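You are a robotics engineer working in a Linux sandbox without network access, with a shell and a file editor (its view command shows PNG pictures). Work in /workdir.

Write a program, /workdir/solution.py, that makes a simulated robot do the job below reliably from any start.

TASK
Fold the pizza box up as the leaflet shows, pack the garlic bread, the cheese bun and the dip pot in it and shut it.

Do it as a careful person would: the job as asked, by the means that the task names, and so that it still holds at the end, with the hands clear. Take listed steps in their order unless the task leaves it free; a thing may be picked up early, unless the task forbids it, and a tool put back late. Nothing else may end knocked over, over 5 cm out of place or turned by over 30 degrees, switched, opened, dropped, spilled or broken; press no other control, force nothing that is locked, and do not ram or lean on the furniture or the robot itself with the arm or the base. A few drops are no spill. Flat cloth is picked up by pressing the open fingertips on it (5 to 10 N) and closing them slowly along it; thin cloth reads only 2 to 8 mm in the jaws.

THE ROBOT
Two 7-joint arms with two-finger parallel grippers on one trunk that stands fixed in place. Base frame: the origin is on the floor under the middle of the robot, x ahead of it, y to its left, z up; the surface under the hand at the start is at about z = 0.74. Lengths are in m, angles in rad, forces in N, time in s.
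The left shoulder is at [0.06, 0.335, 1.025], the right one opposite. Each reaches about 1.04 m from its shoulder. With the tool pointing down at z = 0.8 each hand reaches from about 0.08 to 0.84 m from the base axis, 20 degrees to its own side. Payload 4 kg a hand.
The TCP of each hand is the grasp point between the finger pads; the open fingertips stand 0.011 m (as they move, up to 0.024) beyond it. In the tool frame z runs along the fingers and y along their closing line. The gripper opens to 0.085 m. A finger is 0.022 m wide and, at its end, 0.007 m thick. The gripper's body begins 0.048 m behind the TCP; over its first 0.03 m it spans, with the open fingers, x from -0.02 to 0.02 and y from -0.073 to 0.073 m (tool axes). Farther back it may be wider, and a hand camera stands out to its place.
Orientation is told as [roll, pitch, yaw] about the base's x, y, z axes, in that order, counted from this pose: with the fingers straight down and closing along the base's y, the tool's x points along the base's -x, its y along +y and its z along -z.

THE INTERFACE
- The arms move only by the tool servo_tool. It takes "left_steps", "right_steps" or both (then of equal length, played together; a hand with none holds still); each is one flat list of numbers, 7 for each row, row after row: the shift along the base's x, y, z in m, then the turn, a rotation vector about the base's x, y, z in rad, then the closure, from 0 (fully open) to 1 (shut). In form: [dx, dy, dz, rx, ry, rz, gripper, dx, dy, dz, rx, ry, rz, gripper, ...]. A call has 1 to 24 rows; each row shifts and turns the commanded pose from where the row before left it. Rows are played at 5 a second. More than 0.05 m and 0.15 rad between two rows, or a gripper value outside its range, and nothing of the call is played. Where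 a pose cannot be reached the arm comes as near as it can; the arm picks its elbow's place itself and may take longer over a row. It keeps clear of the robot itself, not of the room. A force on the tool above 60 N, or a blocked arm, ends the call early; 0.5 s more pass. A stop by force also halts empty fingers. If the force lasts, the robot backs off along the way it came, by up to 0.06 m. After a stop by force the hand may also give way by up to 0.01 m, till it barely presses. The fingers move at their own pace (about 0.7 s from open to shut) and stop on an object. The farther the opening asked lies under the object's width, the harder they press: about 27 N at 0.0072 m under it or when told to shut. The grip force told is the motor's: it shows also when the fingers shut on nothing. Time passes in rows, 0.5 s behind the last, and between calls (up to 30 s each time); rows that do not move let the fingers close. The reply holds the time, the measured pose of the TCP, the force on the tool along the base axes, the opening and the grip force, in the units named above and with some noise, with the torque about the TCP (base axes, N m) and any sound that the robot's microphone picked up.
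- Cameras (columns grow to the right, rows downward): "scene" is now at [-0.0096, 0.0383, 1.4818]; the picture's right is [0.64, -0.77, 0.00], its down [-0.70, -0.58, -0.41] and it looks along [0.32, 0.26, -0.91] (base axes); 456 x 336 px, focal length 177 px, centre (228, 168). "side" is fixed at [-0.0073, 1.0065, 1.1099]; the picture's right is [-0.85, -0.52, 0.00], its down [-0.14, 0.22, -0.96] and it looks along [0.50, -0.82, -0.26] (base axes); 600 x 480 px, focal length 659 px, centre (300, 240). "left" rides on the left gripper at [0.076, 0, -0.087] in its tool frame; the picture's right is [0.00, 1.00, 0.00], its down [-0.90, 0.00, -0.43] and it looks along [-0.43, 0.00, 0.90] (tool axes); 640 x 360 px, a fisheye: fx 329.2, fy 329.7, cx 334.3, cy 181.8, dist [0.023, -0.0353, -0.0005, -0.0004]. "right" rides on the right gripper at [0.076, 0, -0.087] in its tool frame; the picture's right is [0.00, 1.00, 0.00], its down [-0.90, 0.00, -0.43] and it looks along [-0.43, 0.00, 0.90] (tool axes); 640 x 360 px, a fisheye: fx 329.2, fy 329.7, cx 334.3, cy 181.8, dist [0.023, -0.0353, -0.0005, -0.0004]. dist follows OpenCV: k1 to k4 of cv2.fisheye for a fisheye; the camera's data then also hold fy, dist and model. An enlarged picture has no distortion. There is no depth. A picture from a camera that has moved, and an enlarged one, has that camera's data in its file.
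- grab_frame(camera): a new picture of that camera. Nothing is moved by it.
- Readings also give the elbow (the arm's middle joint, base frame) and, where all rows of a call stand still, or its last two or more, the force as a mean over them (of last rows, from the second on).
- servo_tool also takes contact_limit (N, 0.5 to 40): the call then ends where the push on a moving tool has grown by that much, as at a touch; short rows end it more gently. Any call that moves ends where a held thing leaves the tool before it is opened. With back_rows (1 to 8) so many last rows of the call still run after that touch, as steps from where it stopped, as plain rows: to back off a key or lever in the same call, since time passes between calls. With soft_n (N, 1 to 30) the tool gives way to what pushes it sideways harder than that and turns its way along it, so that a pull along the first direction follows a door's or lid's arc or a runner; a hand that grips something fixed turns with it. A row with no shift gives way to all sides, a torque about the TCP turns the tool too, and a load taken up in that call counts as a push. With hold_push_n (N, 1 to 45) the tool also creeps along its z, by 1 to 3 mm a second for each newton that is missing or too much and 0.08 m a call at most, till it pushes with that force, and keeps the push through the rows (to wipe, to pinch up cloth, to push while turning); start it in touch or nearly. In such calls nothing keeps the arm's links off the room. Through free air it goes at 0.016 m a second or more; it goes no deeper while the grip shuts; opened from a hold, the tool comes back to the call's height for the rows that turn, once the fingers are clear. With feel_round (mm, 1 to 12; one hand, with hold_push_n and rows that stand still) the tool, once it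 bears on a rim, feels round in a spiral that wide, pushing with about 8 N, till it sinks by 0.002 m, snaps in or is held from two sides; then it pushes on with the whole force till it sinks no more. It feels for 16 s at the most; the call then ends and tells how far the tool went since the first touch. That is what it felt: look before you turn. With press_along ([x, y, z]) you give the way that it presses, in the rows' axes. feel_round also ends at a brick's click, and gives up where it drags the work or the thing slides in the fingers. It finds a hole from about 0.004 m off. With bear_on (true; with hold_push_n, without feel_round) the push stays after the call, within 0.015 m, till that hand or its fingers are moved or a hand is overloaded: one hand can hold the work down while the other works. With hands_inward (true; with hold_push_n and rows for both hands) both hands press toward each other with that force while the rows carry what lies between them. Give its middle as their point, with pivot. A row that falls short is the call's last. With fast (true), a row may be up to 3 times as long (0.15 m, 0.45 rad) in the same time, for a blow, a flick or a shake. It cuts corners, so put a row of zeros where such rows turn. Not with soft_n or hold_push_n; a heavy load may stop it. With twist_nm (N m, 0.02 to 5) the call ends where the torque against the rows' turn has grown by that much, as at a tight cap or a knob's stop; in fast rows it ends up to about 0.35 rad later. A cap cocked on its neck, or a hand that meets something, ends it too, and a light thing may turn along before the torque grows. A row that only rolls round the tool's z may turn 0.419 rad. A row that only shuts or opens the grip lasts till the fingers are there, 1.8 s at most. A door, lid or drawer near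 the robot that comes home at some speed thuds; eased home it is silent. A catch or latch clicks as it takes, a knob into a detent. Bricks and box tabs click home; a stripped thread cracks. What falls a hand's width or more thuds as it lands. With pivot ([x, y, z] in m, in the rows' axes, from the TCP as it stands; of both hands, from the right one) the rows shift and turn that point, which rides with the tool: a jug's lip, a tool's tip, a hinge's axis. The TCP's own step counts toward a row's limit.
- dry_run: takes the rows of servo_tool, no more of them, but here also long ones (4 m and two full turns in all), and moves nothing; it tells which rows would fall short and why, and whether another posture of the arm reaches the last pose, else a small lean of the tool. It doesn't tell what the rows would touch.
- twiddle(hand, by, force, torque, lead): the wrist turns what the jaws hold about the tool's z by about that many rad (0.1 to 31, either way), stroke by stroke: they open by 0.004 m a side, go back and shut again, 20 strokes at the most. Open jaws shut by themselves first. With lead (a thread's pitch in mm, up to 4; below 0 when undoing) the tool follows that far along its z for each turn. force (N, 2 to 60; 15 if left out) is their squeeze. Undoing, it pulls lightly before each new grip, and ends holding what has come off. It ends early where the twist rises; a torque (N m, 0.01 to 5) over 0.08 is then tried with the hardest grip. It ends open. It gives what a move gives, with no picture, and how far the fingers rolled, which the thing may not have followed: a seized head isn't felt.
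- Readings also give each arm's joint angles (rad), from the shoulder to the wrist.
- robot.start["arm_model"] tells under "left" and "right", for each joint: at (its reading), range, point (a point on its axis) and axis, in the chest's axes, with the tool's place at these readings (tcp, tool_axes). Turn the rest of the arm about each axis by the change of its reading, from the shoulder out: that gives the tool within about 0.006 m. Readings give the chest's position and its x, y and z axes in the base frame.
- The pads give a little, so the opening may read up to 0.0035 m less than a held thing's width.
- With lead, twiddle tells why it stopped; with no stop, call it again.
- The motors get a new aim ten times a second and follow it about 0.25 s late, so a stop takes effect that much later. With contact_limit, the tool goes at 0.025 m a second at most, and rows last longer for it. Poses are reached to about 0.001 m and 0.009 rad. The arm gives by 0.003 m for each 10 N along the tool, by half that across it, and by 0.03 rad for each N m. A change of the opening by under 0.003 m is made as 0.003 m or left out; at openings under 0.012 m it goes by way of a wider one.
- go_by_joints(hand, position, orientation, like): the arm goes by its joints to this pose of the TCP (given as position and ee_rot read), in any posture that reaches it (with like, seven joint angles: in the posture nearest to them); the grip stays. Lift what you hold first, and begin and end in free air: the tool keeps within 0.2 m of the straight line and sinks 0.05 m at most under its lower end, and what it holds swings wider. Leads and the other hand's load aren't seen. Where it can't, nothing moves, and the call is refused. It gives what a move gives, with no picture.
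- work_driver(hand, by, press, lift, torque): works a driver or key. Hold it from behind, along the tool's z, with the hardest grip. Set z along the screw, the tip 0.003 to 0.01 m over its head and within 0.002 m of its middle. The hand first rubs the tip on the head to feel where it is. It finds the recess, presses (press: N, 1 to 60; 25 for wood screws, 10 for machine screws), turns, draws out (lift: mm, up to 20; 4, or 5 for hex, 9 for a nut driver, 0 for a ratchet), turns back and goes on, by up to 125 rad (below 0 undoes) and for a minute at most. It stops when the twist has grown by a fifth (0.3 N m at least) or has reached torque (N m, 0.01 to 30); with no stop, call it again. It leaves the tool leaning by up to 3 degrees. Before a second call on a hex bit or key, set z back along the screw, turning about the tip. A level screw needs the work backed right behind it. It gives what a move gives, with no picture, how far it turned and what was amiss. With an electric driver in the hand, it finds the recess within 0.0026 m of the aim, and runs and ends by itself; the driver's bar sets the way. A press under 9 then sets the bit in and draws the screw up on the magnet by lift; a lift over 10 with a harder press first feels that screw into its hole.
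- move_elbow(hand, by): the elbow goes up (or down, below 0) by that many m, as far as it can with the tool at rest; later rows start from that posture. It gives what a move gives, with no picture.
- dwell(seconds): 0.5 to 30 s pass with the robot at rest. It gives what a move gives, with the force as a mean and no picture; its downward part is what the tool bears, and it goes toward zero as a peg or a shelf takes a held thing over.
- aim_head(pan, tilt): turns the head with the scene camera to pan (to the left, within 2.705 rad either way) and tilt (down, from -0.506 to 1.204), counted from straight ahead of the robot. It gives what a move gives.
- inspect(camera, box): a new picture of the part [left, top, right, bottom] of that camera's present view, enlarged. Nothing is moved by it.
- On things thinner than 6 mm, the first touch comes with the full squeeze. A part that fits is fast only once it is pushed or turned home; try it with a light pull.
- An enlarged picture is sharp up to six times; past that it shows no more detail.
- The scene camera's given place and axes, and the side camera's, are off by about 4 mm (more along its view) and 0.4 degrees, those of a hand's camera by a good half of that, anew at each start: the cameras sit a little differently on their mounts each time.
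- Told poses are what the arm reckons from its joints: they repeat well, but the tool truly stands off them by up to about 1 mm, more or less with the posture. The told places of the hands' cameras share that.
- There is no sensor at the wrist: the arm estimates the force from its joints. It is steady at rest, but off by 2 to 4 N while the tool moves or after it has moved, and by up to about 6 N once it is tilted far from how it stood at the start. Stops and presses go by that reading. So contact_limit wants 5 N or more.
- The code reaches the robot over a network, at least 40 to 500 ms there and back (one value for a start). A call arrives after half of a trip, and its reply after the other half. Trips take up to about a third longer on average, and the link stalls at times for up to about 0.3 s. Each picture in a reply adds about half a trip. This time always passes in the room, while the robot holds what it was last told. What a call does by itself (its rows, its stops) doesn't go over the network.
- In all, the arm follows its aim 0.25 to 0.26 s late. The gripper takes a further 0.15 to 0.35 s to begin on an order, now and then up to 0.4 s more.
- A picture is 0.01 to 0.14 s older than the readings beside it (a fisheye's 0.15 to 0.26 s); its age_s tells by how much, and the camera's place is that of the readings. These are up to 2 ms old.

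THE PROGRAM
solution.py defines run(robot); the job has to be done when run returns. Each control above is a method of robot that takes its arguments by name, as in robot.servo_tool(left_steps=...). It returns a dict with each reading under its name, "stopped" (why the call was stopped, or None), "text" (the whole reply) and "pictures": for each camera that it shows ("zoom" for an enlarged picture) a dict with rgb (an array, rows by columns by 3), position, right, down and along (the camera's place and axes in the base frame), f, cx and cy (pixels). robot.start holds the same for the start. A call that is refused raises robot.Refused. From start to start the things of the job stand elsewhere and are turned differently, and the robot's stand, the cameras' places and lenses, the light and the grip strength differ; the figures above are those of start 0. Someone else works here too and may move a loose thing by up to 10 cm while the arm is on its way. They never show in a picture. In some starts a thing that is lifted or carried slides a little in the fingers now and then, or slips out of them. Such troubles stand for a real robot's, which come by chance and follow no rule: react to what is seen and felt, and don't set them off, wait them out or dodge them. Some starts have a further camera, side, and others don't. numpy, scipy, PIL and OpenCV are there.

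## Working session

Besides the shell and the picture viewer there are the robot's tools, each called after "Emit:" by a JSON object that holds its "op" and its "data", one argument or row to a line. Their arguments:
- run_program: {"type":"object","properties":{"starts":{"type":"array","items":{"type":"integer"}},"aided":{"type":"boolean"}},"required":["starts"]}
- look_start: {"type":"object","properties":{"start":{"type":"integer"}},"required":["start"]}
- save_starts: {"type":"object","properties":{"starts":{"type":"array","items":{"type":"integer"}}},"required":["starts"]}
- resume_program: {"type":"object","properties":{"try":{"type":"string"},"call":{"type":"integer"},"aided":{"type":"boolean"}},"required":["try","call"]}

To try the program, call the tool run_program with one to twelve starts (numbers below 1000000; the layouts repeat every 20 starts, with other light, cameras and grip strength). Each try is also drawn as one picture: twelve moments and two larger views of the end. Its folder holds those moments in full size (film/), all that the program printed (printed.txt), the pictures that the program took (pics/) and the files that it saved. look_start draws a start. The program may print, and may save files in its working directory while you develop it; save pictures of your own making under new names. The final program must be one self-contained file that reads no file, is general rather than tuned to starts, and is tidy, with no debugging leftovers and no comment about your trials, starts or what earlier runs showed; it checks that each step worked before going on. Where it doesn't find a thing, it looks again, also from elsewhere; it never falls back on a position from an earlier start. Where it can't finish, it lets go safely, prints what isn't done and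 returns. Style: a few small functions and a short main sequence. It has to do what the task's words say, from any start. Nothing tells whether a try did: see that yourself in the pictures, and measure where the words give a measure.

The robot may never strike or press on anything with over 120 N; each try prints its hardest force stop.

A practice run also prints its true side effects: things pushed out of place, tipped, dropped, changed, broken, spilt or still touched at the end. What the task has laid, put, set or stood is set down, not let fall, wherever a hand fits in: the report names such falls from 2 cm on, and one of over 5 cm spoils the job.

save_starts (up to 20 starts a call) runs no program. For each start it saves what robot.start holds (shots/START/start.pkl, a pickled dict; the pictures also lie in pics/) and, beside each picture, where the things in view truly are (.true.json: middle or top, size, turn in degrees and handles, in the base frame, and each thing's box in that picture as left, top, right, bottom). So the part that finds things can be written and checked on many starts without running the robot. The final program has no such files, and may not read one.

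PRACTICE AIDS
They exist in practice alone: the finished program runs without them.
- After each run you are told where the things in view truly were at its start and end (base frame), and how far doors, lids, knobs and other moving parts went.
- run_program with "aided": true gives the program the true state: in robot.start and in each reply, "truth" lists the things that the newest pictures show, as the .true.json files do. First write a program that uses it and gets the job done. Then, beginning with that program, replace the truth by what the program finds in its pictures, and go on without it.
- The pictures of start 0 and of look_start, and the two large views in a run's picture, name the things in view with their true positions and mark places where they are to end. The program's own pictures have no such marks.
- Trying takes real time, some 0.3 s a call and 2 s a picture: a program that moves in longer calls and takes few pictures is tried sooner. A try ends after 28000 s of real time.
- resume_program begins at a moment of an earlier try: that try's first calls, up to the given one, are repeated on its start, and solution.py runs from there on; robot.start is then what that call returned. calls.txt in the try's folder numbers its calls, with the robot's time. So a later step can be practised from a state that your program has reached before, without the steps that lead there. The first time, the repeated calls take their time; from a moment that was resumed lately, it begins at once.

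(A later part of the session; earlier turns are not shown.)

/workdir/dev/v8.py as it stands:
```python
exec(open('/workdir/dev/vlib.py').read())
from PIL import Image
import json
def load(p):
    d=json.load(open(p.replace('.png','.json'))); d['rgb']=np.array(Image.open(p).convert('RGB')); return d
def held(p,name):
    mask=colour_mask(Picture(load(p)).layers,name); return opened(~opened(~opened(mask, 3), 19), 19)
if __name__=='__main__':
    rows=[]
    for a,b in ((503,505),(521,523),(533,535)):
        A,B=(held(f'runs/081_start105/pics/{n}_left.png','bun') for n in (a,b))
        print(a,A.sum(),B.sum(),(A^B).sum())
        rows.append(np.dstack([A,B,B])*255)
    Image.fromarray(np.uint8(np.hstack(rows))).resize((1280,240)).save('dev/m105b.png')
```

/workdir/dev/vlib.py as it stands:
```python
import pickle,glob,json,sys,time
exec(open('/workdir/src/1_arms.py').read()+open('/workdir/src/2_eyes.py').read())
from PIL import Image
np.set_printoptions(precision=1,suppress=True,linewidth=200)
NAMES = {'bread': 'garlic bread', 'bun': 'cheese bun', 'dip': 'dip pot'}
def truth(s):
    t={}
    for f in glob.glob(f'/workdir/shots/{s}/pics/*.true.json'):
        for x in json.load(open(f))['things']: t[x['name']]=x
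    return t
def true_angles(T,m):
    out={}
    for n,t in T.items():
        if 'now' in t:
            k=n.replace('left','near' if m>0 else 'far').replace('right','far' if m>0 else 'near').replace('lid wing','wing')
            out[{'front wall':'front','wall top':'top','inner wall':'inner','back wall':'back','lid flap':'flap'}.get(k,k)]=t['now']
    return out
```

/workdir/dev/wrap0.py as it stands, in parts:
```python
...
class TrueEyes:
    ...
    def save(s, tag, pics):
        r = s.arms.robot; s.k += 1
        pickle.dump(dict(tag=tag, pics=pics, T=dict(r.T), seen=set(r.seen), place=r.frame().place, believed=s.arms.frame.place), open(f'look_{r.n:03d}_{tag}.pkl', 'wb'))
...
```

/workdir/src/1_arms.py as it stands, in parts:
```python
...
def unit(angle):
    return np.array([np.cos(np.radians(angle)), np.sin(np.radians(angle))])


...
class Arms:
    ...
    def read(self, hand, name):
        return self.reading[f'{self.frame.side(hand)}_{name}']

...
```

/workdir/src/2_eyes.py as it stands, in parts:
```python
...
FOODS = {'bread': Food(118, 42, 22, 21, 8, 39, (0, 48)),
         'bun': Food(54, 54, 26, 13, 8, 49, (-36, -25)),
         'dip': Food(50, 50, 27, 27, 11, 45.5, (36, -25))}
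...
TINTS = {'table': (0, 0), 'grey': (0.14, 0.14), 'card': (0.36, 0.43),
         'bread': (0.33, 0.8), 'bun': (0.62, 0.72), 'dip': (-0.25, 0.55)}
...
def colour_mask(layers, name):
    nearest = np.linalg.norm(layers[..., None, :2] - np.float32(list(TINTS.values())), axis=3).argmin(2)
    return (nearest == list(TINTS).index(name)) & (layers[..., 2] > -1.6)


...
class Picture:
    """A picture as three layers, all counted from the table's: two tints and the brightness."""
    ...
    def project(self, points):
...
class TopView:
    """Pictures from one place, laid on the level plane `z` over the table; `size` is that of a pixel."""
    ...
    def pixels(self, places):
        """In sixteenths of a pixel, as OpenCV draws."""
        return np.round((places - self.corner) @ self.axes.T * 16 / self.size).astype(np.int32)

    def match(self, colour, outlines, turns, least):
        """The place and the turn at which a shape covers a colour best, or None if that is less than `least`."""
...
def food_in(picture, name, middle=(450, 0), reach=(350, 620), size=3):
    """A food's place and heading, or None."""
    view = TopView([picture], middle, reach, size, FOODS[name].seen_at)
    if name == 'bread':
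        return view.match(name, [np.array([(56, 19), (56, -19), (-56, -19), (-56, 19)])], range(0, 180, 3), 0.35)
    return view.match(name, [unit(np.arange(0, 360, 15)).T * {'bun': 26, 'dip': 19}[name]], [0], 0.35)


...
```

View /workdir/dev/m105b.png

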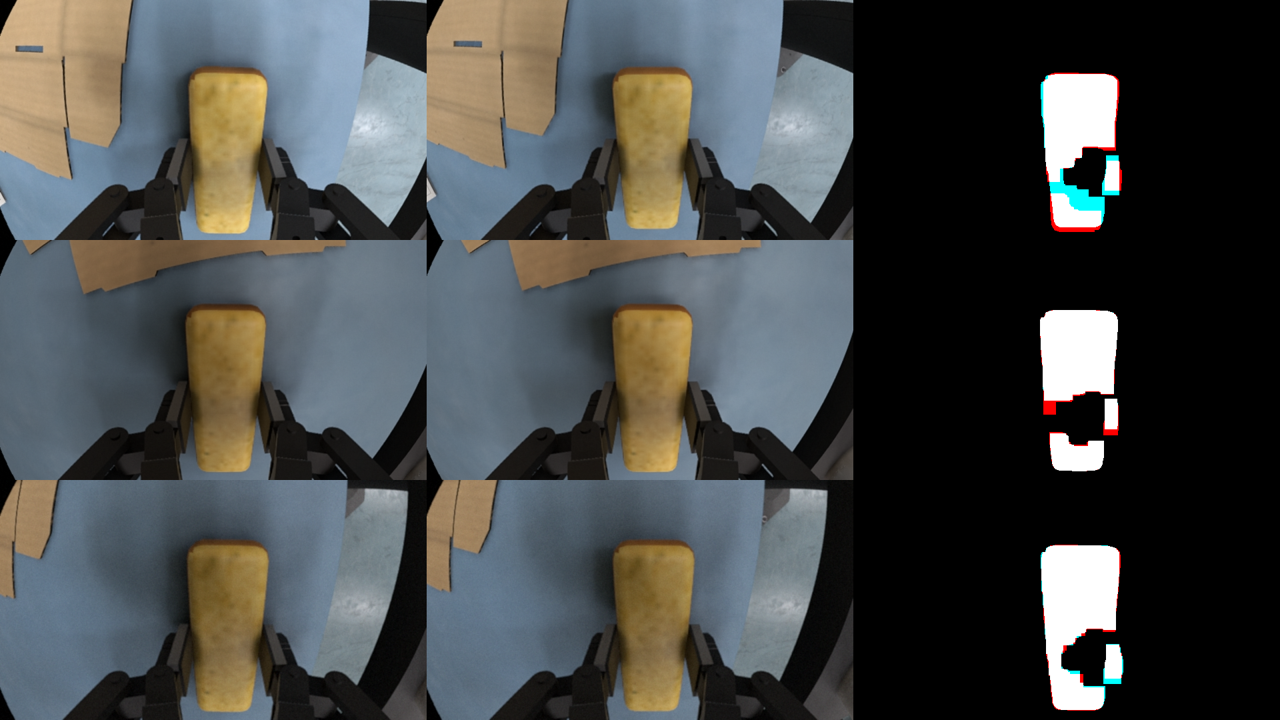

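View /workdir/runs/081_start102/film.png

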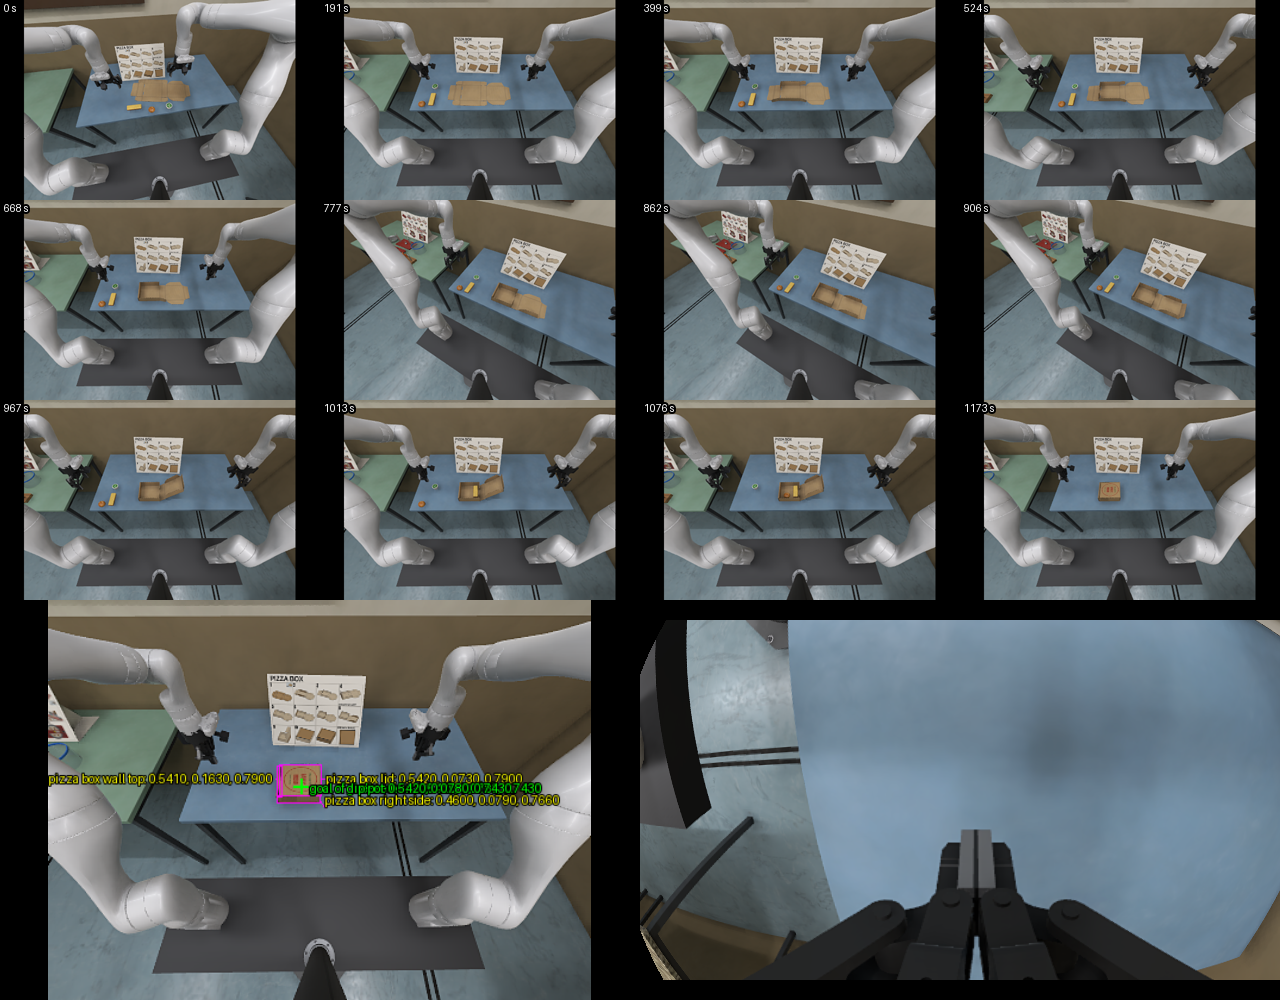

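```bash
cd /workdir && cat > dev/v11.py <<'E'
exec(open('/workdir/dev/v8.py').read().split("if __name__")[0])
import inspect
def score(pic,name):
    lo,hi=0,1
    for _ in range(6):
        m=(lo+hi)/2
        view = TopView([pic], (450,0), (350,620), 3, FOODS[name].seen_at)
        r = view.match(name, [unit(np.arange(0, 360, 15)).T * {'bun': 26, 'dip': 19}[name]], [0], m)
        if r: lo=m
        else: hi=m
    return lo, view.match(name, [unit(np.arange(0, 360, 15)).T * {'bun': 26, 'dip': 19}[name]], [0], -1)[0]
rows=[]
for n in ('011','146','149','153','157'):
    d=load(f'runs/081_start102/pics/{n}_scene.png'); pic=Picture(d)
    print(n,[(k,*score(pic,k)) for k in ('bun','dip')], food_in(pic,'bread'))
    p=score(pic,'dip')[1]; u,v=pic.project(np.array([*p,767.])).astype(int)
    print(np.round(pic.layers[v-2:v+3,u-3:u+4,0],2).tolist(), np.round(pic.layers[v-2:v+3,u-3:u+4,1],2).tolist(),sep='\n')
    rows.append(cv2.resize(d['rgb'][v-16:v+16,u-16:u+16],(256,256),interpolation=cv2.INTER_NEAREST))
Image.fromarray(np.hstack(rows)).save('dev/m105b.png')
E
python3 dev/v11.py
```

```text
011 [('bun', 0.5625, array([427., -14.])), ('dip', 0.484375, array([ 436., -158.]))] (array([466., 118.]), 87)
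[[-0.07000000029802322, -0.10999999940395355, -0.019999999552965164, 0.0, -0.029999999329447746, -0.009999999776482582, 0.09000000357627869], [-0.05999999865889549, -0.07999999821186066, -0.05000000074505806, -0.009999999776482582, 0.009999999776482582, 0.019999999552965164, 0.019999999552965164], [0.03999999910593033, -0.029999999329447746, -0.009999999776482582, -0.029999999329447746, -0.029999999329447746, -0.05000000074505806, -0.07000000029802322], [0.029999999329447746, -0.07000000029802322, -0.009999999776482582, 0.029999999329447746, 0.029999999329447746, -0.05999999865889549, -0.05999999865889549], [0.10999999940395355, -0.0, -0.03999999910593033, 0.009999999776482582, 0.05000000074505806, 0.009999999776482582, 0.07999999821186066]]
[[0.5299999713897705, 0.5600000023841858, 0.4300000071525574, 0.4000000059604645, 0.47999998927116394, 0.46000000834465027, 0.30000001192092896], [0.5099999904632568, 0.5199999809265137, 0.47999998927116394, 0.41999998688697815, 0.4000000059604645, 0.3799999952316284, 0.41999998688697815], [0.36000001430511475, 0.4399999976158142, 0.41999998688697815, 0.44999998807907104, 0.46000000834465027, 0.49000000953674316, 0.5199999809265137], [0.38999998569488525, 0.5199999809265137, 0.4099999964237213, 0.36000001430511475, 0.36000001430511475, 0.5, 0.5199999809265137], [0.27000001072883606, 0.4399999976158142, 0.49000000953674316, 0.4099999964237213, 0.3499999940395355, 0.4099999964237213, 0.3100000023841858]]
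146 [('bun', 0.59375, array([433., 457.])), ('dip', 0.21875, array([601., 385.]))] (array([478., 382.]), 3)
[[0.07000000029802322, 0.0, -0.0, -0.05000000074505806, -0.07999999821186066, 0.019999999552965164, 0.10999999940395355], [0.019999999552965164, 0.009999999776482582, 0.05000000074505806, 0.019999999552965164, -0.009999999776482582, -0.07000000029802322, 0.07000000029802322], [0.05999999865889549, 0.05000000074505806, 0.0, -0.019999999552965164, -0.009999999776482582, -0.029999999329447746, 0.10000000149011612], [0.009999999776482582, 0.03999999910593033, 0.029999999329447746, 0.019999999552965164, -0.009999999776482582, 0.07000000029802322, 0.14000000059604645], [0.07000000029802322, 0.009999999776482582, 0.029999999329447746, 0.07999999821186066, 0.10999999940395355, 0.15000000596046448, 0.17000000178813934]]
[[0.20999999344348907, 0.3400000035762787, 0.3700000047683716, 0.4399999976158142, 0.4699999988079071, 0.3199999928474426, 0.18000000715255737], [0.3499999940395355, 0.4000000059604645, 0.3400000035762787, 0.3700000047683716, 0.4300000071525574, 0.5299999713897705, 0.28999999165534973], [0.3199999928474426, 0.3499999940395355, 0.41999998688697815, 0.46000000834465027, 0.41999998688697815, 0.5, 0.2800000011920929], [0.4399999976158142, 0.3700000047683716, 0.3700000047683716, 0.3799999952316284, 0.46000000834465027, 0.3499999940395355, 0.20999999344348907], [0.36000001430511475, 0.44999998807907104, 0.38999998569488525, 0.3199999928474426, 0.30000001192092896, 0.2199999988079071, 0.17000000178813934]]
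149 [('bun', 0.609375, array([433., 457.])), ('dip', 0.1875, array([601., 385.]))] (array([475., 382.]), 3)
[[0.09000000357627869, 0.0, -0.009999999776482582, -0.05000000074505806, -0.07000000029802322, 0.029999999329447746, 0.10999999940395355], [0.03999999910593033, 0.009999999776482582, 0.05000000074505806, 0.019999999552965164, -0.019999999552965164, -0.07000000029802322, 0.09000000357627869], [0.07000000029802322, 0.05000000074505806, 0.009999999776482582, -0.009999999776482582, -0.009999999776482582, -0.019999999552965164, 0.10999999940395355], [0.009999999776482582, 0.05000000074505806, 0.05000000074505806, 0.03999999910593033, -0.009999999776482582, 0.07999999821186066, 0.15000000596046448], [0.05000000074505806, 0.0, 0.029999999329447746, 0.07999999821186066, 0.10000000149011612, 0.15000000596046448, 0.18000000715255737]]
[[0.20000000298023224, 0.33000001311302185, 0.3700000047683716, 0.41999998688697815, 0.46000000834465027, 0.3199999928474426, 0.1899999976158142], [0.33000001311302185, 0.4000000059604645, 0.3400000035762787, 0.3700000047683716, 0.41999998688697815, 0.5099999904632568, 0.27000001072883606], [0.3199999928474426, 0.33000001311302185, 0.4000000059604645, 0.4300000071525574, 0.4099999964237213, 0.4699999988079071, 0.27000001072883606], [0.4300000071525574, 0.36000001430511475, 0.36000001430511475, 0.36000001430511475, 0.44999998807907104, 0.33000001311302185, 0.20000000298023224], [0.36000001430511475, 0.44999998807907104, 0.3799999952316284, 0.3100000023841858, 0.28999999165534973, 0.23000000417232513, 0.17000000178813934]]
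153 [('bun', 0.515625, array([430., 463.])), ('dip', 0, array([ 100., -620.]))] (array([469., 385.]), 3)
[]
[]Traceback (most recent call last):
  File "/workdir/dev/v11.py", line 18, in <module>
    rows.append(cv2.resize(d['rgb'][v-16:v+16,u-16:u+16],(256,256),interpolation=cv2.INTER_NEAREST))
                ~~~~~~~~~~^^^^^^^^^^^^^^^^^^^^^^^^^^^^^^^^^^^^^^^^^^^^^^^^^^^^^^^^^^^^^^^^^^^^^^^^^
cv2.error: OpenCV(4.12.0) /io/opencv/modules/imgproc/src/resize.cpp:4208: error: (-215:Assertion failed) !ssize.empty() in function 'resize'
```

View /workdir/dev/m105b.png

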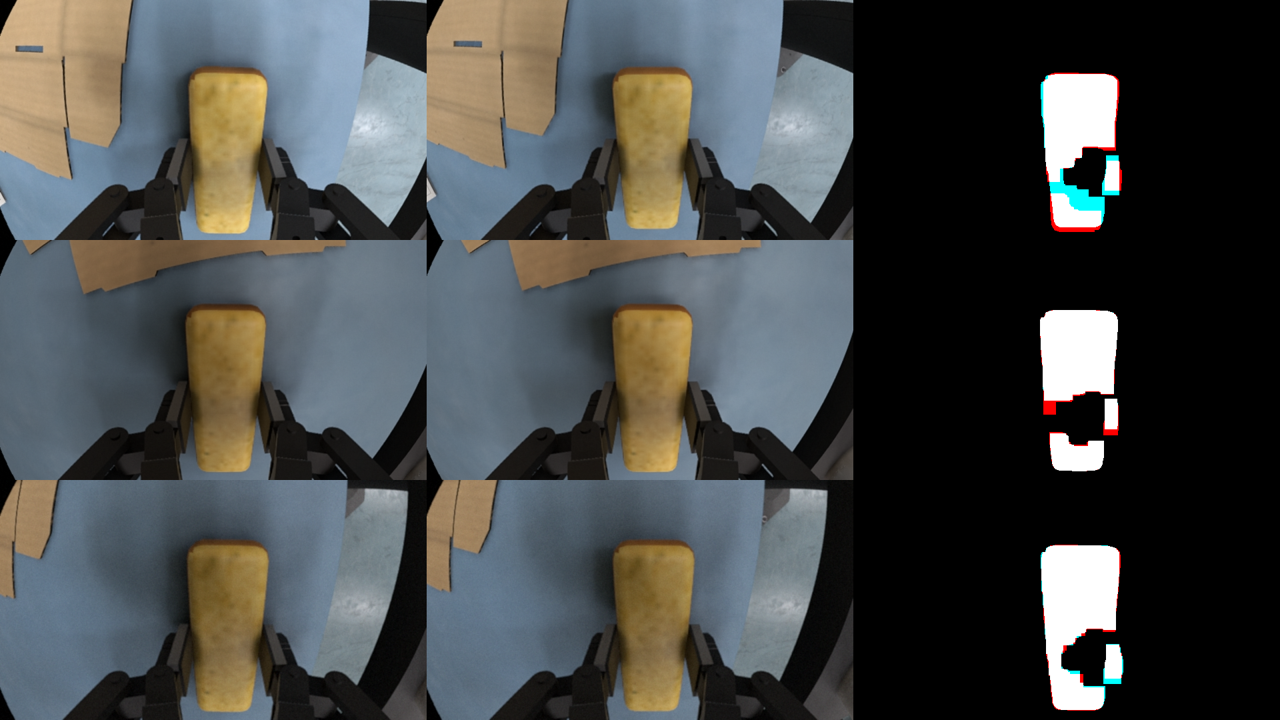

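```bash
cd /workdir && cat > dev/v11.py <<'E'
exec(open('/workdir/dev/v8.py').read().split("if __name__")[0])
from multiprocessing import Pool
import os
cv2.setNumThreads(1)
def scores(view,name):
    mask=np.float32(colour_mask(view.layers,name)); outline=unit(np.arange(0, 360, 15)).T * {'bun': 26, 'dip': 19}[name]
    half=int((np.linalg.norm(outline,axis=1).max()+12)/view.size+1); shape=np.zeros((2*half+1,)*2,np.uint8)
    cv2.fillPoly(shape,[view.pixels(view.corner+outline)+16*half],1,shift=4)
    around=(distance_transform_edt(1-shape)*view.size<10)-np.float32(shape)
    k=np.float32(shape/shape.sum()-0.5*around/around.sum())
    s=cv2.GaussianBlur(cv2.filter2D(mask,-1,k,borderType=cv2.BORDER_CONSTANT),(0,0),2/view.size)
    p=view.grid.reshape(-1,2)[s.argmax()]; far=np.linalg.norm(view.grid-p,axis=2)>50
    return s.max(), s[far].max(), *p
OPT=[(-0.25,0.55),(-0.18,0.5),(-0.12,0.48),(-0.08,0.45)]
def one(f):
    pic=Picture(load(f)); r=[]
    view=TopView([pic],(450,0),(350,620),3,27)
    for t in OPT:
        TINTS['dip']=t; r.append(scores(view,'dip'))
    TINTS['dip']=OPT[0]
    r.append(scores(TopView([pic],(450,0),(350,620),3,13),'bun'))
    return r
if __name__=='__main__':
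    F=[]
    for d in sorted(glob.glob('runs/07[5-9]*')+glob.glob('runs/08*')):
        G=sorted(glob.glob(d+'/pics/*_scene.png'))[1:]; F+=G[::4]+G[-3:]
    R=np.array(Pool(os.cpu_count()).map(one,F,4)); pickle.dump((F,R),open('/tmp/v11.pkl','wb'))
    print(len(F))
    for i,t in enumerate(OPT+['bun']):
        print(t,'best',' '.join(f'{v:.2f}' for v in np.percentile(R[:,i,0],[0,1,2,5,10,50])),'second',' '.join(f'{v:.2f}' for v in np.percentile(R[:,i,1],[50,90,99,100])))
    for j in np.argsort(R[:,0,0])[:22]: print(F[j][5:],' | '.join(f'{a:.2f} {b:.2f} {x:.0f} {y:.0f}' for a,b,x,y in R[j,:4]))
    print('second')
    for j in np.argsort(-R[:,2,1])[:8]: print(F[j][5:],' | '.join(f'{a:.2f} {b:.2f} {x:.0f} {y:.0f}' for a,b,x,y in R[j,:4]))
    print('bun')
    for j in np.argsort(R[:,4,0])[:8]: print(F[j][5:],' | '.join(f'{a:.2f} {b:.2f} {x:.0f} {y:.0f}' for a,b,x,y in R[j,4:]))
E
time python3 dev/v11.py
```

```text
236
(-0.25, 0.55) best 0.11 0.26 0.35 0.58 0.65 0.77 second 0.00 0.00 0.01 0.01
(-0.18, 0.5) best 0.35 0.51 0.54 0.71 0.74 0.84 second 0.00 0.00 0.01 0.01
(-0.12, 0.48) best 0.52 0.63 0.64 0.77 0.80 0.87 second 0.00 0.01 0.01 0.02
(-0.08, 0.45) best 0.62 0.70 0.71 0.81 0.83 0.87 second 0.00 0.01 0.03 0.03
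bun best 0.49 0.58 0.61 0.65 0.69 0.76 second 0.12 0.20 0.24 0.24
081_start102/pics/661_scene.png 0.11 0.00 598 391 | 0.35 0.00 598 391 | 0.52 0.00 598 391 | 0.62 0.00 598 391
081_start102/pics/146_scene.png 0.23 0.00 601 385 | 0.50 0.00 601 385 | 0.63 0.00 601 385 | 0.70 0.00 601 385
081_start102/pics/098_scene.png 0.24 0.00 601 385 | 0.51 0.00 601 385 | 0.63 0.00 601 385 | 0.70 0.00 601 385
081_start102/pics/175_scene.png 0.30 0.00 598 385 | 0.52 0.00 598 385 | 0.65 0.00 601 385 | 0.69 0.00 601 385
081_start102/pics/425_scene.png 0.33 0.00 601 385 | 0.54 0.00 601 388 | 0.64 0.00 601 388 | 0.71 0.00 601 388
081_start102/pics/461_scene.png 0.35 0.00 598 385 | 0.54 0.00 598 385 | 0.66 0.00 601 385 | 0.72 0.00 598 385
081_start102/pics/653_scene.png 0.35 0.00 601 385 | 0.57 0.00 601 385 | 0.67 0.00 601 385 | 0.73 0.00 601 385
081_start102/pics/200_scene.png 0.36 0.00 601 385 | 0.54 0.00 601 388 | 0.63 0.00 601 388 | 0.69 0.00 601 385
081_start102/pics/687_scene.png 0.37 0.00 586 106 | 0.59 0.00 586 106 | 0.70 0.00 586 106 | 0.75 0.00 586 106
081_start102/pics/006_scene.png 0.53 0.00 436 -158 | 0.64 0.00 436 -155 | 0.72 0.00 436 -155 | 0.78 0.00 436 -155
081_start102/pics/535_scene.png 0.55 0.00 598 379 | 0.72 0.00 601 382 | 0.77 0.00 601 382 | 0.81 0.00 598 382
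081_start102/pics/511_scene.png 0.57 0.00 601 382 | 0.71 0.00 601 379 | 0.76 0.00 601 382 | 0.81 0.00 601 382
081_start102/pics/484_scene.png 0.58 0.00 601 382 | 0.71 0.00 598 382 | 0.77 0.00 601 382 | 0.82 0.00 598 382
080_start103/pics/006_scene.png 0.59 0.00 310 -188 | 0.72 0.00 310 -188 | 0.83 0.00 310 -188 | 0.86 0.00 310 -188
081_start102/pics/278_scene.png 0.60 0.00 601 382 | 0.72 0.00 601 382 | 0.77 0.00 601 382 | 0.81 0.00 601 382
081_start102/pics/253_scene.png 0.62 0.00 601 382 | 0.73 0.00 601 382 | 0.77 0.00 598 382 | 0.81 0.00 601 382
081_start102/pics/665_scene.png 0.62 0.00 598 382 | 0.71 0.00 598 382 | 0.78 0.00 598 382 | 0.82 0.00 598 382
081_start102/pics/665_scene.png 0.62 0.00 598 382 | 0.71 0.00 598 382 | 0.78 0.00 598 382 | 0.82 0.00 598 382
081_start102/pics/592_scene.png 0.63 0.00 598 382 | 0.73 0.00 601 382 | 0.81 0.00 598 382 | 0.83 0.00 598 382
081_start102/pics/562_scene.png 0.64 0.00 598 382 | 0.72 0.00 598 382 | 0.79 0.00 598 382 | 0.82 0.00 598 382
081_start102/pics/328_scene.png 0.64 0.00 601 382 | 0.74 0.00 601 382 | 0.79 0.00 598 382 | 0.80 0.00 601 382
081_start102/pics/303_scene.png 0.64 0.00 598 382 | 0.73 0.00 598 382 | 0.80 0.00 598 382 | 0.83 0.00 598 382
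second
080_start110/pics/080_scene.png 0.69 0.00 424 -383 | 0.77 0.00 424 -383 | 0.82 0.02 421 -383 | 0.84 0.03 421 -383
080_start110/pics/215_scene.png 0.69 0.00 424 -383 | 0.78 0.01 421 -383 | 0.84 0.02 421 -383 | 0.84 0.03 421 -383
078_start47/pics/168_scene.png 0.84 0.00 484 385 | 0.87 0.01 484 385 | 0.88 0.01 484 385 | 0.88 0.01 484 385
080_start110/pics/006_scene.png 0.69 0.01 433 -269 | 0.79 0.01 433 -269 | 0.83 0.01 433 -269 | 0.84 0.01 436 -269
081_start105/pics/006_scene.png 0.80 0.00 427 -329 | 0.88 0.01 430 -326 | 0.88 0.01 427 -326 | 0.88 0.01 427 -326
081_start106/pics/157_scene.png 0.78 0.01 472 385 | 0.82 0.01 472 385 | 0.85 0.01 472 385 | 0.87 0.01 472 385
081_start105/pics/678_scene.png 0.88 0.01 664 385 | 0.89 0.01 664 385 | 0.89 0.01 664 385 | 0.89 0.01 664 385
080_start110/pics/297_scene.png 0.71 0.00 421 -383 | 0.78 0.00 421 -383 | 0.84 0.01 421 -383 | 0.85 0.02 421 -383
bun
081_start102/pics/200_scene.png 0.49 0.00 430 457
081_start102/pics/425_scene.png 0.56 0.03 433 457
081_start102/pics/006_scene.png 0.57 0.00 427 -14
078_start54/pics/006_scene.png 0.59 0.01 292 -92
081_start102/pics/146_scene.png 0.60 0.00 433 457
081_start102/pics/098_scene.png 0.62 0.00 430 457
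081_start102/pics/461_scene.png 0.62 0.00 430 457
081_start102/pics/592_scene.png 0.63 0.11 430 451
real	0m25.657s
user	0m43.381s
sys	0m6.464s
```

```bash
cd /workdir && sed -n 155,214p src/2_eyes.py; sed -n 304,330p src/2_eyes.py; ls shots | tr '\n' ' '; cat dev/wrap1.py | head -90
```

```text
def box_in(picture, box):
    """The box's rough place, wherever it lies, or None."""
    view = TopView([picture])
    outlines = [view.on_plane(panel[0]) - (box['x'], box['y']) for panel in folded(box)]
    found = view.match('card', outlines, range(-180, 180, 4) if is_flat(box) else range(-48, 49, 4), 0.6)
    return found and dict(zip(PLACE, (*found[0], box['heading'] + found[1])))


class BoxFit:
    """Fits the box to the outline of the card and to its cut edges, which show as dark dashes."""

    def __init__(self, pictures, box, middle, reach):
        self.view = TopView(pictures, frame_of(box).to_base([*middle, 0])[:2], reach, 1, 0, box['heading'] + 6)
        light = self.view.layers[..., 2]
        dark = cv2.morphologyEx(light, cv2.MORPH_BLACKHAT, np.ones((7, 7), np.uint8))
        self.dashes = cv2.GaussianBlur(np.clip((dark - 0.15) / 0.35, 0, 1), (0, 0), 1)
        self.card = np.clip(self.view.layers[..., :2].sum(2) / sum(TINTS['card']) * 2 - 1, -1, 1) * (light > -1)
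        self.ray = frame_of(box).to_base([*middle, 0]) - self.view.eye
        self.ray /= np.linalg.norm(self.ray)

    def drawn(self, box):
        faces, edges = np.zeros((2, *self.card.shape), np.uint8)
        for panel in folded(box):
            panel = self.view.pixels(self.view.on_plane(panel + box['depth'] * self.ray))
            for face in panel:
                cv2.fillPoly(faces, [face], 1, shift=4)
            cv2.polylines(edges, [(panel[0] + panel[1]) // 2], False, 1, shift=4)
        return faces, edges

    def score(self, box):
        faces, edges = self.drawn(box)
        return sum(weight * cv2.mean(layer, mask)[0] * cv2.countNonZero(mask)
                   for weight, layer, mask in ((1, self.card, faces), (5, self.dashes, edges)))

    def scan(self, box, creases):
        """Tries all angles of each crease, together with those of the crease that it hangs on."""
        for name in creases:
            pair = [crease for crease in (PANELS[name][0], name) if crease in creases]
            angles = [range(-48 if 'ear' in crease else 0, 130, 4 * len(pair)) for crease in pair]
            box = max([box] + [{**box, **dict(zip(pair, trial))} for trial in product(*angles)], key=self.score)
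        return box

    def refine(self, box, keys, steps=(4, 2, 1, 0.5, 0.25)):
        score = self.score(box)
        for step in steps:
            before = None
            while score != before:
                before = score
                for key, sign in product(keys, (1, -1)):
                    trial = {**box, key: box[key] + sign * step * {'x': 1, 'y': 1, 'heading': 0.3}.get(key, 2)}
                    if (trial_score := self.score(trial)) > score + 3:
                        box, score = trial, trial_score
        return box

    def misfit(self, box):
        """The area in mm2 where the picture gainsays the box, slivers aside."""
        faces = self.drawn(box)[0]
        stray = colour_mask(self.view.layers, 'card') & (distance_transform_edt(1 - faces) < 15)
        return opened(np.where(faces, self.card < -0.3, stray), 4).sum()

    def calibrate(self):
        """Measures the flat blank with each hand's camera from two sides, so that its errors cancel, to learn the head's."""
        spots, seen = {'front': (0, -60), 'lid': (0, 240)}, {'front': [], 'lid': []}
        for swing in (-90, 90):
            self.arms.move({hand: at(*spots[hand], 200, INWARD[hand] + swing, opening=85) for hand in spots}, rest=2)
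            for hand, spot in spots.items():
                fit = BoxFit([self.take(self.arms.frame.side(hand))], self.box, spot, (200, 200))
                box = fit.refine({**self.box, 'depth': 0}, PLACE + ['depth'], (8, 4, 2, 1, 0.5, 0.25))
                seen[hand].append(frame_of(box).to_base([*spot, 0])[:2])
        self.arms.retire()
        self.box = self.head_fit().refine(self.box, PLACE + ['depth'])
        front, lid = np.mean(seen['front'], 0), np.mean(seen['lid'], 0)
        heading = np.degrees(np.arctan2(*(lid - front)[::-1])) - 90
        middle = (front + lid) / 2 - 90 * unit(heading + 90)
        self.bias = wrap(frame_of(self.box).place - (*middle, heading))
        self.arms.frame = self.true_frame()


0 1 10 11 12 13 14 15 16 17 18 19 2 3 4 5 6 7 8 9 

# ================= dev: truth-driven eyes that save pictures
import pickle, glob, json, traceback
np.set_printoptions(precision=1, suppress=True, linewidth=200)
class Spy:
    def __init__(s, robot): s._r = robot; s.start = robot.start; s.Refused = robot.Refused; s.n = 0; s.quiet = False; s.trace = None; s.every = 1; s.T = {}; s.seen = set(); s.note(robot.start)
    def note(s, r):
        s.seen_before = s.seen; s.T.update({t['name'].replace('pizza box ', ''): t for t in r.get('truth', [])}); s.seen = {t['name'].replace('pizza box ', '') for t in r.get('truth', [])}
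        return r
    def __getattr__(s, name):
        def call(**kw):
            if name == 'servo_tool' and s.trace and len(list(kw.values())[0]) > 7*s.every:
                for i in range(0, len(list(kw.values())[0]), 7*s.every):
                    r = call(**{k: v[i:i+7*s.every] for k, v in kw.items()})
                    if r['stopped']: r['text'] = re.sub(r'in row (\d+)', lambda m: f'in row {int(m[1])+i//7}', r['text']); break
                return r
            s.n += 1; r = s.note(getattr(s._r, name)(**kw))
            if name == 'servo_tool' and s.trace: s.trace(r)
            if 'left_position' in r and 'left_joint angles' in r:
                with open('log.txt', 'a') as f: print(s.n, name[:5], f"{r['clock']:.1f}", *[f"| {1000*np.array(r[h+'_position'])} F{np.array(r[h+'_contact_force'])} w{1000*r[h+'_opening']:.1f}/{85*(1-kw[h+'_steps'][-1]) if h+'_steps' in kw else -1:.1f} g{r[h+'_grasp_force']} q{np.array(r[h+'_joint angles'])}" for h in ('left', 'right')], r['stopped'] or '', file=f)
            if name == 'servo_tool':
                odd = [l for l in r['text'].split('\n') if not l.startswith(('clock', 'left_', 'right_', 'chest', 'head pan', 'left joints allow', 'right joints allow', 'stops so far'))]
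                if odd and not s.quiet: print(f'!{s.n}', ' | '.join(odd)[:150].replace('; the commanded pose is now the measured one', '').replace('the held thing left the tool', 'HTL'), end='; ')
            return r
        return call
    def frame(s):
        T = s.T
        L = {'left side': (-81.4, 0), 'right side': (81.4, 0), 'front wall': (0, -86.6), 'back wall': (0, 86.6)}
        if all(abs(T.get(n, {'now': 0})['now']) < 1 for n in ('back wall', 'lid')): L.update({'lid': (0, 134.6), 'lid flap': (0, 297.8), 'left lid wing': (-77, 216.5), 'right lid wing': (77, 216.5)})
        L = {n: v for n, v in L.items() if n in s.seen and T[n]['pivot'][2] < 0.7445}
        if len(L) < 2:
            b = T['pizza box']; return Frame(b['centre'][0]*1000, b['centre'][1]*1000, b['yaw'])
        a = np.array([complex(*v) for v in L.values()]); b = np.array([complex(*T[n]['pivot'][:2]) for n in L])*1000
        q = np.sum((b-b.mean())*np.conj(a-a.mean())); q /= abs(q); c = b.mean()-q*a.mean()
        return Frame(c.real, c.imag, np.degrees(np.angle(q)))
    def angles(s, m):
        out = {}
        for n, t in s.T.items():
            if 'now' in t:
                k = n.replace('left', 'near' if m > 0 else 'far').replace('right', 'far' if m > 0 else 'near')
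                out[''.join(w[0] for w in k.split())] = t['now']
        return out
NAMES = {'bread': 'garlic bread', 'bun': 'cheese bun', 'dip': 'dip pot'}
def short(k): return ''.join(w[0] for w in k.split()) if ' ' in k else k
def true_angles(T, m):
    out = {}
    for n, t in T.items():
        if 'now' in t:
            k = n.replace('left', 'near' if m > 0 else 'far').replace('right', 'far' if m > 0 else 'near').replace('lid wing', 'wing')
            out[{'front wall': 'front', 'wall top': 'top', 'inner wall': 'inner', 'back wall': 'back', 'lid flap': 'flap'}.get(k, k)] = t['now']
    return out
class LogEyes(Eyes):
    def keep(s, tag, pics, **more):
        r = s.robot; pickle.dump(dict(tag=tag, pics=[p.data for p in pics], T=dict(r.T), place=r.frame().place if r.T else None, box=dict(s.box), bias=s.bias, **more), open(f'look_{r.n:03d}_{tag}.pkl', 'wb'))
    def take(s, camera):
        p = super().take(camera)
        if camera != 'scene' or s.robot.n < 120: s.keep(camera, [p])
        return p
    def close_up(s, *a):
        p = super().close_up(*a); s.tiles = getattr(s, 'tiles', [])[-1:]+[p]; return p
    def head_fit(s):
        s.fit = super().head_fit(); s.looks = getattr(s, 'looks', 0)+1; return s.fit
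    def survey(s): super().survey(); print('bench', s.bench.place, end='; ')
    def calibrate(s): super().calibrate(); print('bias', s.bias, 'depth', s.box['depth'], s.err(), end='')
    def err(s):
        if not s.robot.T: return ''
        s.robot.seen = set(s.robot.T) if 0 else s.seen2; f = s.robot.frame(); s.e = np.r_[f.from_base(s.arms.frame.origin)[:2], wrap(s.arms.frame.place[2]-f.place[2])]; return f'err{s.e}'
    @property
    def seen2(s): return s.robot.seen | s.robot.seen_before
    def food_under(s, hand, name):
        f = super().food_under(hand, name); t = s.robot.T.get(NAMES[name])
        if not f or t and np.linalg.norm(f[0]-1000*np.array(t['centre'][:2])) > 4.5: print('  under', name, f and f[0]-1000*np.array(t['centre'][:2]))
        return f
    def food_held(s, hand, name):
        m = super().food_held(hand, name); b = getattr(s, 'before', None); s.before = m if b is None else None
        if b is not None: print(f'#{s.robot.n} {hand[0]} {name} {(b ^ m).sum()/max(1, b.sum()):.2f} g{s.arms.read(hand, "grasp_force")}', end='; ')
        return m
    def locate(s, *moved):
        old, was = s.arms.frame, dict(s.box); s.looks = 0
        try: return super().locate(*moved)
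        finally:
            r = s.robot; f = s.true_frame(); A = true_angles(r.T, f.mirror); s.keep('locate', s.tiles, was=was, moved=moved); mis = s.fit.misfit(s.box)
            show = [k for k in PANELS if k in moved[:1] or abs(s.box[k]-was[k]) > 9 or (k in A and abs(A[k]-s.box[k]) > 9)]
            d = np.r_[old.from_base(f.origin)[:2], wrap(f.place[2]-old.place[2])].round().astype(int); e = s.err(); e = e if e and np.abs(s.e).max() > 1.4 else ''
            out = [f'd{d}']*bool(np.abs(d).max() > 3)+[e]*bool(e)+[f'mis{mis}']*bool(mis > 300)+[f'looks{s.looks}']*(s.looks > 1)
            out += [f'{short(k)}={s.box[k]:.0f}'+(f'/{A[k]:.0f}' if k in A and abs(A[k]-s.box[k]) > 3 else '') for k in show if k in moved[:1] or 'front ear' not in k or not s.box['inner']]
            if out: print(f'#{r.n}', *out, end='; ')
def run(robot):
    r = Spy(robot); arms = Arms(r); eyes = LogEyes(arms); first = 0
```

Emit:
{"op": "save_starts", "data": {
  "starts": [200,201,202,203,204,205,206,207,208,209,210,211,212,213,214,215,216,217,218,219]
}}

```text
shots/200: start.pkl, pics/000_scene.true.json, pics/000_right.true.json, pics/000_left.true.json, pics/000_side.true.json
shots/201: start.pkl, pics/000_scene.true.json, pics/000_right.true.json, pics/000_left.true.json, pics/000_side.true.json
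shots/202: start.pkl, pics/000_scene.true.json, pics/000_right.true.json, pics/000_left.true.json, pics/000_side.true.json
shots/203: start.pkl, pics/000_scene.true.json, pics/000_right.true.json, pics/000_left.true.json, pics/000_side.true.json
shots/204: start.pkl, pics/000_scene.true.json, pics/000_right.true.json, pics/000_left.true.json, pics/000_side.true.json
shots/205: start.pkl, pics/000_scene.true.json, pics/000_right.true.json, pics/000_left.true.json, pics/000_side.true.json
shots/206: start.pkl, pics/000_scene.true.json, pics/000_right.true.json, pics/000_left.true.json, pics/000_side.true.json
shots/207: start.pkl, pics/000_scene.true.json, pics/000_right.true.json, pics/000_left.true.json, pics/000_side.true.json
shots/208: start.pkl, pics/000_scene.true.json, pics/000_right.true.json, pics/000_left.true.json, pics/000_side.true.json
shots/209: start.pkl, pics/000_scene.true.json, pics/000_right.true.json, pics/000_left.true.json, pics/000_side.true.json
shots/210: start.pkl, pics/000_scene.true.json, pics/000_right.true.json, pics/000_left.true.json, pics/000_side.true.json
shots/211: start.pkl, pics/000_scene.true.json, pics/000_right.true.json, pics/000_left.true.json, pics/000_side.true.json
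shots/212: start.pkl, pics/000_scene.true.json, pics/000_right.true.json, pics/000_left.true.json, pics/000_side.true.json
shots/213: start.pkl, pics/000_scene.true.json, pics/000_right.true.json, pics/000_left.true.json, pics/000_side.true.json
shots/214: start.pkl, pics/000_scene.true.json, pics/000_right.true.json, pics/000_left.true.json, pics/000_side.true.json
shots/215: start.pkl, pics/000_scene.true.json, pics/000_right.true.json, pics/000_left.true.json, pics/000_side.true.json
shots/216: start.pkl, pics/000_scene.true.json, pics/000_right.true.json, pics/000_left.true.json, pics/000_side.true.json
shots/217: start.pkl, pics/000_scene.true.json, pics/000_right.true.json, pics/000_left.true.json, pics/000_side.true.json
shots/218: start.pkl, pics/000_scene.true.json, pics/000_right.true.json, pics/000_left.true.json, pics/000_side.true.json
shots/219: start.pkl, pics/000_scene.true.json, pics/000_right.true.json, pics/000_left.true.json, pics/000_side.true.json
```

Emit:
{"op": "save_starts", "data": {
  "starts": [220,221,222,223,224,225,226,227,228,229,230,231,232,233,234,235,236,237,238,239]
}}

```text
shots/220: start.pkl, pics/000_scene.true.json, pics/000_right.true.json, pics/000_left.true.json, pics/000_side.true.json
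shots/221: start.pkl, pics/000_scene.true.json, pics/000_right.true.json, pics/000_left.true.json, pics/000_side.true.json
shots/222: start.pkl, pics/000_scene.true.json, pics/000_right.true.json, pics/000_left.true.json, pics/000_side.true.json
shots/223: start.pkl, pics/000_scene.true.json, pics/000_right.true.json, pics/000_left.true.json, pics/000_side.true.json
shots/224: start.pkl, pics/000_scene.true.json, pics/000_right.true.json, pics/000_left.true.json, pics/000_side.true.json
shots/225: start.pkl, pics/000_scene.true.json, pics/000_right.true.json, pics/000_left.true.json, pics/000_side.true.json
shots/226: start.pkl, pics/000_scene.true.json, pics/000_right.true.json, pics/000_left.true.json, pics/000_side.true.json
shots/227: start.pkl, pics/000_scene.true.json, pics/000_right.true.json, pics/000_left.true.json, pics/000_side.true.json
shots/228: start.pkl, pics/000_scene.true.json, pics/000_right.true.json, pics/000_left.true.json, pics/000_side.true.json
shots/229: start.pkl, pics/000_scene.true.json, pics/000_right.true.json, pics/000_left.true.json, pics/000_side.true.json
shots/230: start.pkl, pics/000_scene.true.json, pics/000_right.true.json, pics/000_left.true.json, pics/000_side.true.json
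shots/231: start.pkl, pics/000_scene.true.json, pics/000_right.true.json, pics/000_left.true.json, pics/000_side.true.json
shots/232: start.pkl, pics/000_scene.true.json, pics/000_right.true.json, pics/000_left.true.json, pics/000_side.true.json
shots/233: start.pkl, pics/000_scene.true.json, pics/000_right.true.json, pics/000_left.true.json, pics/000_side.true.json
shots/234: start.pkl, pics/000_scene.true.json, pics/000_right.true.json, pics/000_left.true.json, pics/000_side.true.json
shots/235: start.pkl, pics/000_scene.true.json, pics/000_right.true.json, pics/000_left.true.json, pics/000_side.true.json
shots/236: start.pkl, pics/000_scene.true.json, pics/000_right.true.json, pics/000_left.true.json, pics/000_side.true.json
shots/237: start.pkl, pics/000_scene.true.json, pics/000_right.true.json, pics/000_left.true.json, pics/000_side.true.json
shots/238: start.pkl, pics/000_scene.true.json, pics/000_right.true.json, pics/000_left.true.json, pics/000_side.true.json
shots/239: start.pkl, pics/000_scene.true.json, pics/000_right.true.json, pics/000_left.true.json, pics/000_side.true.json
```

Emit:
{"op": "save_starts", "data": {
  "starts": [240,241,242,243,244,245,246,247,248,249,250,251,252,253,254,255,256,257,258,259]
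}}

```text
shots/240: start.pkl, pics/000_scene.true.json, pics/000_right.true.json, pics/000_left.true.json, pics/000_side.true.json
shots/241: start.pkl, pics/000_scene.true.json, pics/000_right.true.json, pics/000_left.true.json, pics/000_side.true.json
shots/242: start.pkl, pics/000_scene.true.json, pics/000_right.true.json, pics/000_left.true.json, pics/000_side.true.json
shots/243: start.pkl, pics/000_scene.true.json, pics/000_right.true.json, pics/000_left.true.json, pics/000_side.true.json
shots/244: start.pkl, pics/000_scene.true.json, pics/000_right.true.json, pics/000_left.true.json, pics/000_side.true.json
shots/245: start.pkl, pics/000_scene.true.json, pics/000_right.true.json, pics/000_left.true.json, pics/000_side.true.json
shots/246: start.pkl, pics/000_scene.true.json, pics/000_right.true.json, pics/000_left.true.json, pics/000_side.true.json
shots/247: start.pkl, pics/000_scene.true.json, pics/000_right.true.json, pics/000_left.true.json, pics/000_side.true.json
shots/248: start.pkl, pics/000_scene.true.json, pics/000_right.true.json, pics/000_left.true.json, pics/000_side.true.json
shots/249: start.pkl, pics/000_scene.true.json, pics/000_right.true.json, pics/000_left.true.json, pics/000_side.true.json
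shots/250: start.pkl, pics/000_scene.true.json, pics/000_right.true.json, pics/000_left.true.json, pics/000_side.true.json
shots/251: start.pkl, pics/000_scene.true.json, pics/000_right.true.json, pics/000_left.true.json, pics/000_side.true.json
shots/252: start.pkl, pics/000_scene.true.json, pics/000_right.true.json, pics/000_left.true.json, pics/000_side.true.json
shots/253: start.pkl, pics/000_scene.true.json, pics/000_right.true.json, pics/000_left.true.json, pics/000_side.true.json
shots/254: start.pkl, pics/000_scene.true.json, pics/000_right.true.json, pics/000_left.true.json, pics/000_side.true.json
shots/255: start.pkl, pics/000_scene.true.json, pics/000_right.true.json, pics/000_left.true.json, pics/000_side.true.json
shots/256: start.pkl, pics/000_scene.true.json, pics/000_right.true.json, pics/000_left.true.json, pics/000_side.true.json
shots/257: start.pkl, pics/000_scene.true.json, pics/000_right.true.json, pics/000_left.true.json, pics/000_side.true.json
shots/258: start.pkl, pics/000_scene.true.json, pics/000_right.true.json, pics/000_left.true.json, pics/000_side.true.json
shots/259: start.pkl, pics/000_scene.true.json, pics/000_right.true.json, pics/000_left.true.json, pics/000_side.true.json
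```

```bash
cd /workdir && cat > dev/v12.py <<'E'
exec(open('/workdir/dev/v11.py').read().split("OPT=")[0])
OPT=[(-0.25,0.55),(-0.18,0.5),(-0.12,0.48),(-0.08,0.45)]
def one(s):
    f=f'shots/{s}/pics/000_scene.png'; pic=Picture(load(f)); r=[]
    T=json.load(open(f.replace('.png','.true.json'))); T={t['name']:t for t in (T if isinstance(T,list) else T.get('things',T.get('truth')))}
    def err(n,p): return np.linalg.norm(1000*np.array(T[n]['centre'][:2])-p) if n in T else -1
    view=TopView([pic],(450,0),(350,620),3,27)
    for t in OPT:
        TINTS['dip']=t; a=scores(view,'dip'); r.append((*a[:2],err('dip pot',a[2:])))
    TINTS['dip']=OPT[2]
    a=scores(TopView([pic],(450,0),(350,620),3,13),'bun'); r.append((*a[:2],err('cheese bun',a[2:])))
    b=food_in(pic,'bread'); r.append((bool(b),0,err('garlic bread',b[0] if b else 0)))
    return r
if __name__=='__main__':
    S=sorted(map(int,os.listdir('shots'))); R=np.array(Pool(os.cpu_count()).map(one,S),float)
    for i,t in enumerate(OPT+['bun','bread']):
        ok=R[:,i,2]>=0
        print(t,ok.sum(),'best',' '.join(f'{v:.2f}' for v in np.percentile(R[ok,i,0],[0,2,5,10,50])),'second',' '.join(f'{v:.2f}' for v in np.percentile(R[:,i,1],[50,90,99,100])), 'wrong',[(S[j],round(float(R[j,i,0]),2),int(R[j,i,2])) for j in range(len(S)) if R[j,i,2]>20 or (R[j,i,2]<0 and R[j,i,0]>0.3) or (ok[j] and R[j,i,0]<0.45)])
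E
sleep 5; ls shots | wc -l; time python3 dev/v12.py
```

```text
80
(-0.25, 0.55) 80 best 0.51 0.54 0.60 0.67 0.80 second 0.00 0.00 0.01 0.01 wrong []
(-0.18, 0.5) 80 best 0.69 0.70 0.74 0.77 0.85 second 0.00 0.00 0.02 0.03 wrong []
(-0.12, 0.48) 80 best 0.76 0.77 0.79 0.82 0.87 second 0.00 0.01 0.03 0.08 wrong []
(-0.08, 0.45) 80 best 0.80 0.82 0.83 0.84 0.88 second 0.00 0.01 0.07 0.15 wrong []
bun 80 best 0.50 0.54 0.59 0.61 0.71 second 0.02 0.10 0.15 0.18 wrong []
bread 80 best 1.00 1.00 1.00 1.00 1.00 second 0.00 0.00 0.00 0.00 wrong [(249, 1.0, 20)]
real	0m30.426s
user	0m52.367s
sys	0m2.178s
```

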